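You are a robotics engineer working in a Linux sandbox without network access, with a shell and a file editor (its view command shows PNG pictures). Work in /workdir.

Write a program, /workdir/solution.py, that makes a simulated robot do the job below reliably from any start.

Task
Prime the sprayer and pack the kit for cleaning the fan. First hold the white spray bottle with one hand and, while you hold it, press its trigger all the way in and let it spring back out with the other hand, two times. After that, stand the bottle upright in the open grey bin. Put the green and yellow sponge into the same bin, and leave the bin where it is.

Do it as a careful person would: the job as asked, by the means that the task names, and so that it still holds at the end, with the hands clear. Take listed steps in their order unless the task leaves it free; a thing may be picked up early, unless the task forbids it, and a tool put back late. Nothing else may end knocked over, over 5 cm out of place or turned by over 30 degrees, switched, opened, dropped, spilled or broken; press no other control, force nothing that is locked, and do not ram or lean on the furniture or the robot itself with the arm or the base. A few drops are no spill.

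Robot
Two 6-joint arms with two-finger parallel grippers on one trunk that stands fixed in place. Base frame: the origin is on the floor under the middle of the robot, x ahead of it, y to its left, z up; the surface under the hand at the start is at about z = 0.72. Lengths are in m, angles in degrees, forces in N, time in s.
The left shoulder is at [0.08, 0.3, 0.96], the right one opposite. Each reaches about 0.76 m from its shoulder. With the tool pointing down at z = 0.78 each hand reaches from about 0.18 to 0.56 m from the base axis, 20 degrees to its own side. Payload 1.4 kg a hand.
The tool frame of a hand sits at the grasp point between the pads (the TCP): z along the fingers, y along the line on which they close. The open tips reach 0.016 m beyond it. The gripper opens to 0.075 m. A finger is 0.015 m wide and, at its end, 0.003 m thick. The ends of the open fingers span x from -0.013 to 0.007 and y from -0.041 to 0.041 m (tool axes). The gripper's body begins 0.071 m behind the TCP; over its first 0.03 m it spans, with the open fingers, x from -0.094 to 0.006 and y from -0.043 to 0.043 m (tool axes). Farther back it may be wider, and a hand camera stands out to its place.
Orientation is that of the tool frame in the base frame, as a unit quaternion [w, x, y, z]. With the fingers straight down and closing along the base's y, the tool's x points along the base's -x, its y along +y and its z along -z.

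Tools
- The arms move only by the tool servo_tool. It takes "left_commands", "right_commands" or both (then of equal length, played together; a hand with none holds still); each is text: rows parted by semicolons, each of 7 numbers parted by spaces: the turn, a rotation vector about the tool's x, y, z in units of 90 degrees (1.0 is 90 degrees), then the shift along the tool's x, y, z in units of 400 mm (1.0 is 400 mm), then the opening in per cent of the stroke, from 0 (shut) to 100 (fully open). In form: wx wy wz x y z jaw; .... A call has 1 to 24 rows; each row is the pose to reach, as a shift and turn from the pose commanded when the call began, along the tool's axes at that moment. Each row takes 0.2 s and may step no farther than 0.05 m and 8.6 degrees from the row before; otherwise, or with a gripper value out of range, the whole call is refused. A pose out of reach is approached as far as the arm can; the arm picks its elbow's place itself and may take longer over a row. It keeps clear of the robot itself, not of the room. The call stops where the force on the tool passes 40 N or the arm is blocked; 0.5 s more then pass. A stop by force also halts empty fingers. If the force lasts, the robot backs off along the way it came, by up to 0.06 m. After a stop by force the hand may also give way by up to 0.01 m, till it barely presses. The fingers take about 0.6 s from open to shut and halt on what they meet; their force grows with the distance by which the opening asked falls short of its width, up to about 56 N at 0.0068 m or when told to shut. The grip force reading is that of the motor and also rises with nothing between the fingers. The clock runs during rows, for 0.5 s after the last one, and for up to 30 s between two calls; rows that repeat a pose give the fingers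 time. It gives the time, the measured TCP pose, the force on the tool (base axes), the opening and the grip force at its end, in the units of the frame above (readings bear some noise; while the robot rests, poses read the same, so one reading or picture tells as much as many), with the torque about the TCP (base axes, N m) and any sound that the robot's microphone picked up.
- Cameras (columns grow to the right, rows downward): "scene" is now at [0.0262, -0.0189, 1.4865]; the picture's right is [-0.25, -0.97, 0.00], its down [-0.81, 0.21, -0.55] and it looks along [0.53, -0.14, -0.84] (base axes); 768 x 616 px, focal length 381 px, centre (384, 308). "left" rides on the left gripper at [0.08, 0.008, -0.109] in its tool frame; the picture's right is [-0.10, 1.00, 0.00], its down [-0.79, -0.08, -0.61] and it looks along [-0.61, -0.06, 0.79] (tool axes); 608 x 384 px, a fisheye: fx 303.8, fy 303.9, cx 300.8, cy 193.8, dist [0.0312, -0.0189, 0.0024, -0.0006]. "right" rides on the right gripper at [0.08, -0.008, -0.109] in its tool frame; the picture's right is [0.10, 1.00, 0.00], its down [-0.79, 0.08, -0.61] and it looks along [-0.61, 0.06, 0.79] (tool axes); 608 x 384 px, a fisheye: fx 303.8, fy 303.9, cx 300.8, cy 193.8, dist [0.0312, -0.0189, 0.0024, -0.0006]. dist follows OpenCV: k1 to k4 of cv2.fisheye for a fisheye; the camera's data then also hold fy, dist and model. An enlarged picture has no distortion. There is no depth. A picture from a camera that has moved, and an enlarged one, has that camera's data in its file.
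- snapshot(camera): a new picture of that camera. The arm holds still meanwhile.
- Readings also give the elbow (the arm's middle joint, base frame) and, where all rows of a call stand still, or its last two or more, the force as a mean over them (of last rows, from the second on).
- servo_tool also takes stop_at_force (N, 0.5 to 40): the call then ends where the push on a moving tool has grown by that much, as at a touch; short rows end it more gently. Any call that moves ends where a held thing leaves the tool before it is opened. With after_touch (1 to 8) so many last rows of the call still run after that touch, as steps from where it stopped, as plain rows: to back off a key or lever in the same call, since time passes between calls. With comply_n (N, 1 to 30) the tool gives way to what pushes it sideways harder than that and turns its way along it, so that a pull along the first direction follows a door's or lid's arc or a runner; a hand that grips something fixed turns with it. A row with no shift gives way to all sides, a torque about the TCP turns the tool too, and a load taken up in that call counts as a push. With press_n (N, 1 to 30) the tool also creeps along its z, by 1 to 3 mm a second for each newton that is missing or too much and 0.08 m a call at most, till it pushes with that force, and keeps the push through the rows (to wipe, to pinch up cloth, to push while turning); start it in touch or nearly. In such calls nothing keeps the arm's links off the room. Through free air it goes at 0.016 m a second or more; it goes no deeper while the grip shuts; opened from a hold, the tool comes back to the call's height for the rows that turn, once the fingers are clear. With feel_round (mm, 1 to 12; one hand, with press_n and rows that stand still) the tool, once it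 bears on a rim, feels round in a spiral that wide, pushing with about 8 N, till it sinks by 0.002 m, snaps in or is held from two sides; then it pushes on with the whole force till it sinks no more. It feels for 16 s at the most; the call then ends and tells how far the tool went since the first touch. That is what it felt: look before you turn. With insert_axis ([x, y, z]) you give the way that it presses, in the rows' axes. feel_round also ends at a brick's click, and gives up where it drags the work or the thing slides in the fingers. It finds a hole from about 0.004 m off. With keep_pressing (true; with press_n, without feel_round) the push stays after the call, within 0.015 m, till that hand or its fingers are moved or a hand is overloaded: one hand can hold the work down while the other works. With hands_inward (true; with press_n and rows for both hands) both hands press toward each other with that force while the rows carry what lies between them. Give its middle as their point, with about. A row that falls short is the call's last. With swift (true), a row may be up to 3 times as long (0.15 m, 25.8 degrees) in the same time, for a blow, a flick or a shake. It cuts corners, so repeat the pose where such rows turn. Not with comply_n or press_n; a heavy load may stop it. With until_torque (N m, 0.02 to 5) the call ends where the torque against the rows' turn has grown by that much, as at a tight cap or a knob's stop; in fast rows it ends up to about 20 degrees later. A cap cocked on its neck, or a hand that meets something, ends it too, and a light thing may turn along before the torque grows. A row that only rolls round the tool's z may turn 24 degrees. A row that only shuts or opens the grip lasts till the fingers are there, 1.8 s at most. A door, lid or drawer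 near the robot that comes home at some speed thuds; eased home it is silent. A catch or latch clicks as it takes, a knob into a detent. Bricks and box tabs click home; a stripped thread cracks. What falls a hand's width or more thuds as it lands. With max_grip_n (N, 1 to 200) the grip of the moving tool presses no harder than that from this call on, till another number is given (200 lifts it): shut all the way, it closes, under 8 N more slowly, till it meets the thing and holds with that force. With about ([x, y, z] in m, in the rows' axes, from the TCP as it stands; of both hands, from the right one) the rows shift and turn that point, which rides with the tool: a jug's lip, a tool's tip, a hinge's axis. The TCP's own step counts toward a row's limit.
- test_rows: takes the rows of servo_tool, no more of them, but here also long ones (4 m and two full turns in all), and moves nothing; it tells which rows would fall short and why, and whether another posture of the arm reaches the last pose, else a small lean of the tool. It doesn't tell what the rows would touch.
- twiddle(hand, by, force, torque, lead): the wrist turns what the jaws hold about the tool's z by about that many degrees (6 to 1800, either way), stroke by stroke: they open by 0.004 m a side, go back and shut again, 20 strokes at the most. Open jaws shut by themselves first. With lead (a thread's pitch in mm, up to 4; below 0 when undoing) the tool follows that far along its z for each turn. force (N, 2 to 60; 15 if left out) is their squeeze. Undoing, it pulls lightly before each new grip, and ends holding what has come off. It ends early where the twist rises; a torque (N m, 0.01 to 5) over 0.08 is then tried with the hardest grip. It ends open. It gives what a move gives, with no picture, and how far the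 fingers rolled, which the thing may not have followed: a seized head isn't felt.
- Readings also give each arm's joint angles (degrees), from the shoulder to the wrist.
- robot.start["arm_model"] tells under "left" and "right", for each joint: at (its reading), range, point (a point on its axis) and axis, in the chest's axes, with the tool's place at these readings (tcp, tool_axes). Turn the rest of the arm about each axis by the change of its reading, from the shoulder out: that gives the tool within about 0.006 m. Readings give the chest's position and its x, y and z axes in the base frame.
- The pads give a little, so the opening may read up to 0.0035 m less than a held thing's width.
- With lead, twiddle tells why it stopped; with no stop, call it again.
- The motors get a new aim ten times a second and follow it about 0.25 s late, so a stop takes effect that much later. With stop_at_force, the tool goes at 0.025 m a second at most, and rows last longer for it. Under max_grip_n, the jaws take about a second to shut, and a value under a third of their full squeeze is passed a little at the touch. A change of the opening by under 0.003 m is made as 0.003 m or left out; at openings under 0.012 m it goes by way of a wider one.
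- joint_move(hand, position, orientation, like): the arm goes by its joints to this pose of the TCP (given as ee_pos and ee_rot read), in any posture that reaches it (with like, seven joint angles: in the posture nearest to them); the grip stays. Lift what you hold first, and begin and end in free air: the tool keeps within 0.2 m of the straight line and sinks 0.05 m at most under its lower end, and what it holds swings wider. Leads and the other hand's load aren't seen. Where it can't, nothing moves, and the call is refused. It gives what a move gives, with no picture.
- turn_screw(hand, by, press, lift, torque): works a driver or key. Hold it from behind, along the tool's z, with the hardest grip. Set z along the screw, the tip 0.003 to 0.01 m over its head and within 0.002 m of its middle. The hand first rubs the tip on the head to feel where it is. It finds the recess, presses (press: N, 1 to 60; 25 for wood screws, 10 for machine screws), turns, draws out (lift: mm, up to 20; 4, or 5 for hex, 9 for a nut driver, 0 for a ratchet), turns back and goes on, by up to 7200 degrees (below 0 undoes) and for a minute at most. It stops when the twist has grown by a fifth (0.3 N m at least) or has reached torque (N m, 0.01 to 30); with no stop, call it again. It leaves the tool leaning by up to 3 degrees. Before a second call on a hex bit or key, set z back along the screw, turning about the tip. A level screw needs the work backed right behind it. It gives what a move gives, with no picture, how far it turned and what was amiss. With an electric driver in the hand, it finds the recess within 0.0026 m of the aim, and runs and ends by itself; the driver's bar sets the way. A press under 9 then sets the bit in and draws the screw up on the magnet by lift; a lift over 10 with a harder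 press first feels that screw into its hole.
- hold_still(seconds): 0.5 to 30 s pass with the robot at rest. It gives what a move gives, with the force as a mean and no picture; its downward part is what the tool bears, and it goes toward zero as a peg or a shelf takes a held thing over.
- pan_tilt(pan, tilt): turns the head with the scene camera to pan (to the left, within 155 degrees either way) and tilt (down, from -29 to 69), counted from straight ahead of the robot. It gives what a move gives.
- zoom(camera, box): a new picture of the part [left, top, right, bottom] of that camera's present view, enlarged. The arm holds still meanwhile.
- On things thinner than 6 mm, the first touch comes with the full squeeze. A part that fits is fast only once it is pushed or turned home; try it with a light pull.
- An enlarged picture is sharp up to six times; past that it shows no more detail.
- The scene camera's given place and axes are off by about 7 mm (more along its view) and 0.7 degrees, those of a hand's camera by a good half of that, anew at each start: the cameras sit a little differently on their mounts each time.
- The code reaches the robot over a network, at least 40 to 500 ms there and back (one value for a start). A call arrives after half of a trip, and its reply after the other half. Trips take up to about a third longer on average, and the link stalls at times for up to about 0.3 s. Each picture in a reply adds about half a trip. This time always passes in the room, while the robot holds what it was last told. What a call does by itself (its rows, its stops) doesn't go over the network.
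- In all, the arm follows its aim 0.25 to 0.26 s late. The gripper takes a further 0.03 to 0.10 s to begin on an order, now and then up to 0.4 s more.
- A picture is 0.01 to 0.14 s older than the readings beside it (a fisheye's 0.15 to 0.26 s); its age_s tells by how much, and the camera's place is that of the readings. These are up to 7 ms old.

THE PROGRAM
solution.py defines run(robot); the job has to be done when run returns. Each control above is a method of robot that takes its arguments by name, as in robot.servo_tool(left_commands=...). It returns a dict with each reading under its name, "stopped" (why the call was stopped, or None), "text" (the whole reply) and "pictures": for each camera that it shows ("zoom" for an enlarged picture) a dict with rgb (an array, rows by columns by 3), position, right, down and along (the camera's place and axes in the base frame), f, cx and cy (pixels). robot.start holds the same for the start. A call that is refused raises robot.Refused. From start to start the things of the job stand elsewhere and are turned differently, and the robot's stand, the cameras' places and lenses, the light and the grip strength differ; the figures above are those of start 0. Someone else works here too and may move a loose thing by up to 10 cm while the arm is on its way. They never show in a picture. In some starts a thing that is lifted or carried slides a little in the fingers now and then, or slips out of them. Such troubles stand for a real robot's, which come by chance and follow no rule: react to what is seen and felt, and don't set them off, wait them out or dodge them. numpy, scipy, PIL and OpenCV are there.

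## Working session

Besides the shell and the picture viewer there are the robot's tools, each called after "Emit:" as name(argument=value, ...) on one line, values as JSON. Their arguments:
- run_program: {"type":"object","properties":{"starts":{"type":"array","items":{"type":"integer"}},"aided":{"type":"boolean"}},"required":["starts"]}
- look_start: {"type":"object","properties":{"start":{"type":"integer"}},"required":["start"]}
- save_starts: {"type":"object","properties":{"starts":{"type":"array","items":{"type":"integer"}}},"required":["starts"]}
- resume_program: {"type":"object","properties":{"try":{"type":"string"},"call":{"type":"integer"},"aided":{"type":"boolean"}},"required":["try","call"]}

Start 0 reads:
time_s: 0.0
left_ee_pos: [0.398, 0.3009, 0.8856]
left_ee_rot: [0.002, 0.002, 1.0, 0.002]
left_wrist_force: [0.6, -0.3, 0.8]
left_wrist_torque: [0.02, -0.01, 0.01]
left_width: 0.075
left_grasp_force: 0.1
left_joint angles: [0.0, 26.7, 0.0, 93.2, 60.0, 90.2, -0.2]
left_elbow: [0.1988, 0.2999, 1.1959]
right_ee_pos: [0.3976, -0.3029, 0.8845]
right_ee_rot: [0.001, -0.001, 1.0, -0.004]
right_wrist_force: [0.1, -0.7, -0.3]
right_wrist_torque: [-0.04, -0.01, 0.02]
right_width: 0.075
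right_grasp_force: 0.0
right_joint angles: [-0.2, 26.8, 0.0, 93.3, 59.8, 90.4, -0.3]
right_elbow: [0.1991, -0.301, 1.1961]
chest position: [0.0002, -0.0002, 0.9599]
chest axes: [[1.0, 0.0, 0.0], [0.0, 1.0, 0.0], [0.0, 0.0, 1.0]]
head pan, tilt: [-14.7, 56.9]
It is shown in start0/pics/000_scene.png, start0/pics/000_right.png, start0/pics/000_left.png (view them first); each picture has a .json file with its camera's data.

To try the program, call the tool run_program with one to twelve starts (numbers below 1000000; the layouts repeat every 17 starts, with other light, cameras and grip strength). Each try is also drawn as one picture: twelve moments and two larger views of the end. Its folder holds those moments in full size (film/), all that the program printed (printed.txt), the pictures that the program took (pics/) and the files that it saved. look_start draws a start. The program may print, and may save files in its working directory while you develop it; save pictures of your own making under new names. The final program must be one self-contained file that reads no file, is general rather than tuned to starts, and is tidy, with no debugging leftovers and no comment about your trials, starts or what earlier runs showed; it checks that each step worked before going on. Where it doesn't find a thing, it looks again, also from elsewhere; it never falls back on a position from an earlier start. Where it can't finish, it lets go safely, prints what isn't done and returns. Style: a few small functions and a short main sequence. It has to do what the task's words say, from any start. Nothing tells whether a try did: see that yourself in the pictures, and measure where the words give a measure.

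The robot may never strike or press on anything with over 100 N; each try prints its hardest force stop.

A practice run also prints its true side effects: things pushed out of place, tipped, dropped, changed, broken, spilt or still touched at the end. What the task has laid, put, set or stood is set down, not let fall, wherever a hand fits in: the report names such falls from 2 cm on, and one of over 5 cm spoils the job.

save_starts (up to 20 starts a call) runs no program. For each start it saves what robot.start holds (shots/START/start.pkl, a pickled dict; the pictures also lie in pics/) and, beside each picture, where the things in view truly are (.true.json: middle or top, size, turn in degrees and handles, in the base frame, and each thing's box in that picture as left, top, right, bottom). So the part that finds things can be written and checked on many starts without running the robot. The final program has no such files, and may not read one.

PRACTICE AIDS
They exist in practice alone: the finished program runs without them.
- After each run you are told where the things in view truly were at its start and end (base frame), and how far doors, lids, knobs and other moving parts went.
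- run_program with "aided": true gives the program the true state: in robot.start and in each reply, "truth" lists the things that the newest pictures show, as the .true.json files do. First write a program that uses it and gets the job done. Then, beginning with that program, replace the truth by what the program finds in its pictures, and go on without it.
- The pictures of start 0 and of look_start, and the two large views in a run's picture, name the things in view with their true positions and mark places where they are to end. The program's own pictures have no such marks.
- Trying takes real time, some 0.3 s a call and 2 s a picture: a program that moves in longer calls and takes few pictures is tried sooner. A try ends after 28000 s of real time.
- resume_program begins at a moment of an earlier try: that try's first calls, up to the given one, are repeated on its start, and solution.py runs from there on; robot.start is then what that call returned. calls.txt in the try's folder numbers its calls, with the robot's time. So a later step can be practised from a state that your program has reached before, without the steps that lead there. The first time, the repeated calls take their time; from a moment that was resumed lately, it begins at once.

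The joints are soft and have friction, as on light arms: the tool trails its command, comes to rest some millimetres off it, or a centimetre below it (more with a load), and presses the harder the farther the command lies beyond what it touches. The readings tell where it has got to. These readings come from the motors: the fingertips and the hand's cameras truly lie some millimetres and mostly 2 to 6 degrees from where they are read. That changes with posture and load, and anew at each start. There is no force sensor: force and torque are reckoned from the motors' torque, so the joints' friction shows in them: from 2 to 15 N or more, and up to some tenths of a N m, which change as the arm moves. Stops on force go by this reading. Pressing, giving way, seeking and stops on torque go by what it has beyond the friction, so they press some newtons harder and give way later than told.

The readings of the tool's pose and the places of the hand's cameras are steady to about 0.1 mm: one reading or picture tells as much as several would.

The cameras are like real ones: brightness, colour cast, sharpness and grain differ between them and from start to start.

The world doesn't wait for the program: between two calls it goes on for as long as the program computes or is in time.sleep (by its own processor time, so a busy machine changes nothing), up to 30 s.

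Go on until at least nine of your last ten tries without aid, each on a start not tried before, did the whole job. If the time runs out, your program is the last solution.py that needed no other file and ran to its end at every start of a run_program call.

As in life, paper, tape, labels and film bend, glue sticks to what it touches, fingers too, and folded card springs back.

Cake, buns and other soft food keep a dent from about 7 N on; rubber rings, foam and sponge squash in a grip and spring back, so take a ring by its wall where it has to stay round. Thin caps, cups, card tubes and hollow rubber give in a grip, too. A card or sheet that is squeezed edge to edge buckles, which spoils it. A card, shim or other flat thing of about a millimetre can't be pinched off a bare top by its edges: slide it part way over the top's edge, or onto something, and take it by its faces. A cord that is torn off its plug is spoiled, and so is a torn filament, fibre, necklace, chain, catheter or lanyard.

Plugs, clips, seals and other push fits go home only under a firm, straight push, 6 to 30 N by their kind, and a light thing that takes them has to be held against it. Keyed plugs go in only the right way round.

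```bash
cd /workdir; ls -laR . | head -50; cat start0/pics/*.json
```

```text
.:
total 16
drwxr-xr-x  4 agent agent 4096 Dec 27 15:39 .
drwxr-xr-x 22 root  root  4096 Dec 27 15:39 ..
drwxr-xr-x  2 agent agent 4096 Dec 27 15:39 pics
drwxr-xr-x  3 agent agent 4096 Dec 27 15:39 start0

./pics:
total 8
drwxr-xr-x 2 agent agent 4096 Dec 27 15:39 .
drwxr-xr-x 4 agent agent 4096 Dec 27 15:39 ..

./start0:
total 12
drwxr-xr-x 3 agent agent 4096 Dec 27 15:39 .
drwxr-xr-x 4 agent agent 4096 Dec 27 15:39 ..
drwxr-xr-x 2 agent agent 4096 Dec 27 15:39 pics

./start0/pics:
total 1368
drwxr-xr-x 2 agent agent   4096 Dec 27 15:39 .
drwxr-xr-x 3 agent agent   4096 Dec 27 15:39 ..
-rw-r--r-- 1 agent agent    276 Jan  1  1970 000_left.json
-rw-r--r-- 1 agent agent 319420 Jan  1  1970 000_left.png
-rw-r--r-- 1 agent agent    276 Jan  1  1970 000_right.json
-rw-r--r-- 1 agent agent 325251 Jan  1  1970 000_right.png
-rw-r--r-- 1 agent agent    198 Jan  1  1970 000_scene.json
-rw-r--r-- 1 agent agent 731116 Jan  1  1970 000_scene.png
{"position": [0.3173, 0.3089, 0.9945], "right": [0.1012, 0.9948, 0.0047], "down": [0.7841, -0.0827, 0.6151], "along": [0.6123, -0.0586, -0.7884], "f": 303.8, "cx": 300.8, "cy": 193.8, "fy": 303.9, "dist": [0.0312, -0.0189, 0.0024, -0.0006], "model": "fisheye", "age_s": 0.171}{"position": [0.3169, -0.3096, 0.9937], "right": [-0.0988, 0.9951, -0.0076], "down": [0.7858, 0.0826, 0.613], "along": [0.6106, 0.0545, -0.7901], "f": 303.8, "cx": 300.8, "cy": 193.8, "fy": 303.9, "dist": [0.0312, -0.0189, 0.0024, -0.0006], "model": "fisheye", "age_s": 0.239}{"position": [0.0262, -0.0189, 1.4865], "right": [-0.2538, -0.9673, 0.0], "down": [-0.81, 0.2125, -0.5466], "along": [0.5287, -0.1387, -0.8374], "f": 380.9, "cx": 384.0, "cy": 308.0, "age_s": 0.125}
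```

View /workdir/start0/pics/000_scene.png

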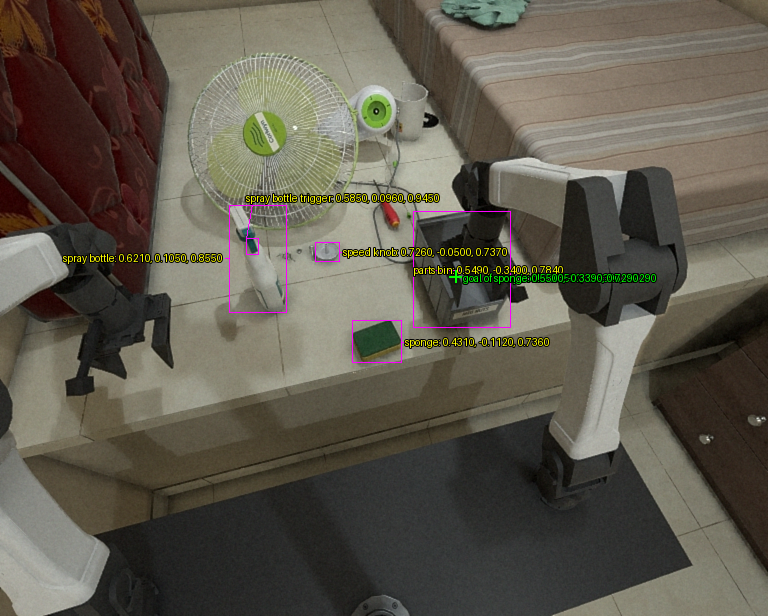

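View /workdir/start0/pics/000_right.png

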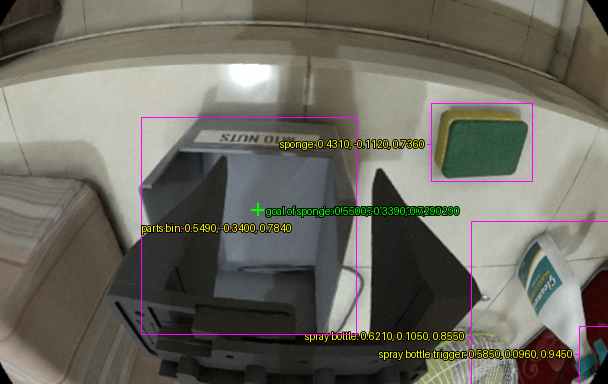

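View /workdir/start0/pics/000_left.png

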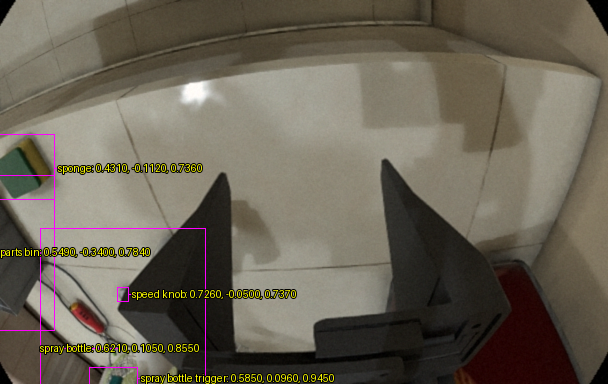

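Emit:
save_starts(starts=[0,1,2,3,4,5,6,7,8,9,10,11,12,13,14,15,16])

```text
shots/0: start.pkl, pics/000_scene.true.json, pics/000_right.true.json, pics/000_left.true.json
shots/1: start.pkl, pics/000_scene.true.json, pics/000_right.true.json, pics/000_left.true.json
shots/2: start.pkl, pics/000_scene.true.json, pics/000_right.true.json, pics/000_left.true.json
shots/3: start.pkl, pics/000_scene.true.json, pics/000_right.true.json, pics/000_left.true.json
shots/4: start.pkl, pics/000_scene.true.json, pics/000_right.true.json, pics/000_left.true.json
shots/5: start.pkl, pics/000_scene.true.json, pics/000_right.true.json, pics/000_left.true.json
shots/6: start.pkl, pics/000_scene.true.json, pics/000_right.true.json, pics/000_left.true.json
shots/7: start.pkl, pics/000_scene.true.json, pics/000_right.true.json, pics/000_left.true.json
shots/8: start.pkl, pics/000_scene.true.json, pics/000_right.true.json, pics/000_left.true.json
shots/9: start.pkl, pics/000_scene.true.json, pics/000_right.true.json, pics/000_left.true.json
shots/10: start.pkl, pics/000_scene.true.json, pics/000_right.true.json, pics/000_left.true.json
shots/11: start.pkl, pics/000_scene.true.json, pics/000_right.true.json, pics/000_left.true.json
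shots/12: start.pkl, pics/000_scene.true.json, pics/000_right.true.json, pics/000_left.true.json
shots/13: start.pkl, pics/000_scene.true.json, pics/000_right.true.json, pics/000_left.true.json
shots/14: start.pkl, pics/000_scene.true.json, pics/000_right.true.json, pics/000_left.true.json
shots/15: start.pkl, pics/000_scene.true.json, pics/000_right.true.json, pics/000_left.true.json
shots/16: start.pkl, pics/000_scene.true.json, pics/000_right.true.json, pics/000_left.true.json
```

```bash
cd /workdir; ls -R shots | head -40; nproc; free -g; python3 -c "import sys, numpy, scipy, cv2, PIL; print(sys.version, numpy.__version__, scipy.__version__, cv2.__version__)"; pip list 2>/dev/null
```

```text
shots:
0
1
10
11
12
13
14
15
16
2
3
4
5
6
7
8
9

shots/0:
pics
start.pkl

shots/0/pics:
000_left.json
000_left.png
000_left.true.json
000_right.json
000_right.png
000_right.true.json
000_scene.json
000_scene.png
000_scene.true.json

shots/1:
pics
start.pkl

shots/1/pics:
000_left.json
2
               total        used        free      shared  buff/cache   available
Mem:               3           0           3           0           0           3
Swap:              0           0           0
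3.13.15 (main, Aug  5 2026, 12:25:43) [GCC 15.3.0] 2.3.5 1.16.1 4.12.0
```

```bash
cd /workdir; cat shots/0/pics/000_scene.true.json; echo; python3 -c "
import pickle, json, numpy as np
s=pickle.load(open('shots/0/start.pkl','rb'))
for k,v in s.items():
    if k=='pictures':
        for c,p in v.items(): print(c,{a:(b if a!='rgb' else b.shape) for a,b in p.items()})
    else: print(k,':',v)
"
```

```text
{"time_s": 0.0, "things": [{"name": "spray bottle", "centre": [0.621, 0.105, 0.855], "size": [0.111, 0.058, 0.27], "yaw": 15.0, "tilt": 0, "foot_top_z": [0.72, 0.99], "box": [229, 205, 286, 312]}, {"name": "spray bottle trigger", "centre": [0.585, 0.096, 0.945], "handles": [[0.579, 0.094, 0.94]], "moves": "turns", "axis": [0.26, -0.97, 0.0], "pivot": [0.589, 0.097, 0.968], "now": -0.0, "shut_open": [0.0, 20.0], "box": [246, 238, 258, 254]}, {"name": "parts bin", "centre": [0.549, -0.34, 0.784], "size": [0.15, 0.235, 0.125], "yaw": -90.0, "tilt": 1, "foot_top_z": [0.72, 0.849], "handles": [[0.434, -0.34, 0.785]], "box": [413, 211, 510, 327]}, {"name": "sponge", "centre": [0.431, -0.112, 0.736], "corners": [[0.467, -0.152, 0.723], [0.454, -0.063, 0.749], [0.395, -0.072, 0.723], [0.408, -0.161, 0.723]], "top_z": 0.752, "box": [352, 320, 401, 362]}, {"name": "speed knob", "centre": [0.726, -0.05, 0.737], "size": [0.062, 0.062, 0.035], "yaw": -50.0, "tilt": 180, "foot_top_z": [0.72, 0.755], "handles": [[0.726, -0.05, 0.727]], "box": [315, 242, 339, 261]}]}
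stopped : None
text : time_s: 0.0
left_ee_pos: [0.398, 0.3009, 0.8856]
left_ee_rot: [0.002, 0.002, 1.0, 0.002]
left_wrist_force: [0.6, -0.3, 0.8]
left_wrist_torque: [0.02, -0.01, 0.01]
left_width: 0.075
left_grasp_force: 0.1
left_joint angles: [0.0, 26.7, 0.0, 93.2, 60.0, 90.2, -0.2]
left_elbow: [0.1988, 0.2999, 1.1959]
right_ee_pos: [0.3976, -0.3029, 0.8845]
right_ee_rot: [0.001, -0.001, 1.0, -0.004]
right_wrist_force: [0.1, -0.7, -0.3]
right_wrist_torque: [-0.04, -0.01, 0.02]
right_width: 0.075
right_grasp_force: 0.0
right_joint angles: [-0.2, 26.8, 0.0, 93.3, 59.8, 90.4, -0.3]
right_elbow: [0.1991, -0.301, 1.1961]
chest position: [0.0002, -0.0002, 0.9599]
chest axes: [[1.0, 0.0, 0.0], [0.0, 1.0, 0.0], [0.0, 0.0, 1.0]]
head pan, tilt: [-14.7, 56.9]
time_s : 0.0
left_ee_pos : [0.398, 0.3009, 0.8856]
left_ee_rot : [0.002, 0.002, 1.0, 0.002]
left_wrist_force : [0.6, -0.3, 0.8]
left_wrist_torque : [0.02, -0.01, 0.01]
left_width : 0.075
left_grasp_force : 0.1
left_joint angles : [0.0, 26.7, 0.0, 93.2, 60.0, 90.2, -0.2]
left_elbow : [0.1988, 0.2999, 1.1959]
right_ee_pos : [0.3976, -0.3029, 0.8845]
right_ee_rot : [0.001, -0.001, 1.0, -0.004]
right_wrist_force : [0.1, -0.7, -0.3]
right_wrist_torque : [-0.04, -0.01, 0.02]
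right_width : 0.075
right_grasp_force : 0.0
right_joint angles : [-0.2, 26.8, 0.0, 93.3, 59.8, 90.4, -0.3]
right_elbow : [0.1991, -0.301, 1.1961]
chest position : [0.0002, -0.0002, 0.9599]
chest axes : [[1.0, 0.0, 0.0], [0.0, 1.0, 0.0], [0.0, 0.0, 1.0]]
head pan, tilt : [-14.7, 56.9]
scene {'position': array([ 0.0262, -0.0189,  1.4865]), 'right': array([-0.2538, -0.9673,  0.    ]), 'down': array([-0.81  ,  0.2125, -0.5466]), 'along': array([ 0.5287, -0.1387, -0.8374]), 'f': 380.9, 'cx': 384.0, 'cy': 308.0, 'age_s': 0.125, 'rgb': (616, 768, 3)}
right {'position': array([ 0.3169, -0.3096,  0.9937]), 'right': array([-0.0988,  0.9951, -0.0076]), 'down': array([0.7858, 0.0826, 0.613 ]), 'along': array([ 0.6106,  0.0545, -0.7901]), 'f': 303.8, 'cx': 300.8, 'cy': 193.8, 'fy': 303.9, 'dist': array([ 0.0312, -0.0189,  0.0024, -0.0006]), 'model': 'fisheye', 'age_s': 0.239, 'rgb': (384, 608, 3)}
left {'position': array([0.3173, 0.3089, 0.9945]), 'right': array([0.1012, 0.9948, 0.0047]), 'down': array([ 0.7841, -0.0827,  0.6151]), 'along': array([ 0.6123, -0.0586, -0.7884]), 'f': 303.8, 'cx': 300.8, 'cy': 193.8, 'fy': 303.9, 'dist': array([ 0.0312, -0.0189,  0.0024, -0.0006]), 'model': 'fisheye', 'age_s': 0.171, 'rgb': (384, 608, 3)}
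arm_model : {'left': {'at': [0.0, 26.67, 0.0, 93.15, 59.95, 90.25, -0.24], 'range': [[-148.0, 173.0], [-88.0, 118.0], [0.0, 0.0], [2.0, 175.0], [-88.0, 88.0], [2.0, 178.0], [-118.0, 118.0]], 'point': [[0.06, 0.3, -0.0409], [0.08, 0.3, 0.0], [0.08, 0.3, 0.0], [0.1985, 0.3, 0.2359], [0.4409, 0.2999, 0.1661], [0.4807, 0.3, 0.0923], [0.4413, 0.3001, 0.0568]], 'axis': [[0.0, 0.0, -1.0], [0.0001, 1.0, 0.0], [0.0, 0.0, 0.0], [0.0001, 1.0, 0.0], [0.0001, 1.0, 0.0], [1.0, -0.0001, 0.0039], [-0.0039, -0.0043, 1.0]], 'slides': [False, False, False, False, False, False, False], 'tcp': [0.3978, 0.3009, -0.0744], 'tool_axes': [[-1.0, 0.0043, -0.0038], [0.0043, 1.0, 0.0043], [0.0039, 0.0043, -1.0]]}, 'right': {'at': [-0.23, 26.78, 0.0, 93.28, 59.84, 90.43, -0.3], 'range': [[-148.0, 173.0], [-88.0, 118.0], [0.0, 0.0], [2.0, 175.0], [-88.0, 88.0], [2.0, 178.0], [-118.0, 118.0]], 'point': [[0.06, -0.3, -0.0409], [0.08, -0.3001, 0.0], [0.08, -0.3001, 0.0], [0.199, -0.3005, 0.2357], [0.4411, -0.3015, 0.1649], [0.4807, -0.3017, 0.0909], [0.4412, -0.3018, 0.0556]], 'axis': [[0.0, 0.0, 1.0], [0.0041, 1.0, 0.0], [0.0, 0.0, 0.0], [0.0041, 1.0, 0.0], [0.0041, 1.0, 0.0], [-1.0, 0.0041, -0.0016], [0.0016, -0.0075, -1.0]], 'slides': [False, False, False, False, False, False, False], 'tcp': [0.3974, -0.3028, -0.0755], 'tool_axes': [[-1.0, -0.0011, -0.0016], [-0.0011, 1.0, -0.0075], [0.0016, -0.0075, -1.0]]}}
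```

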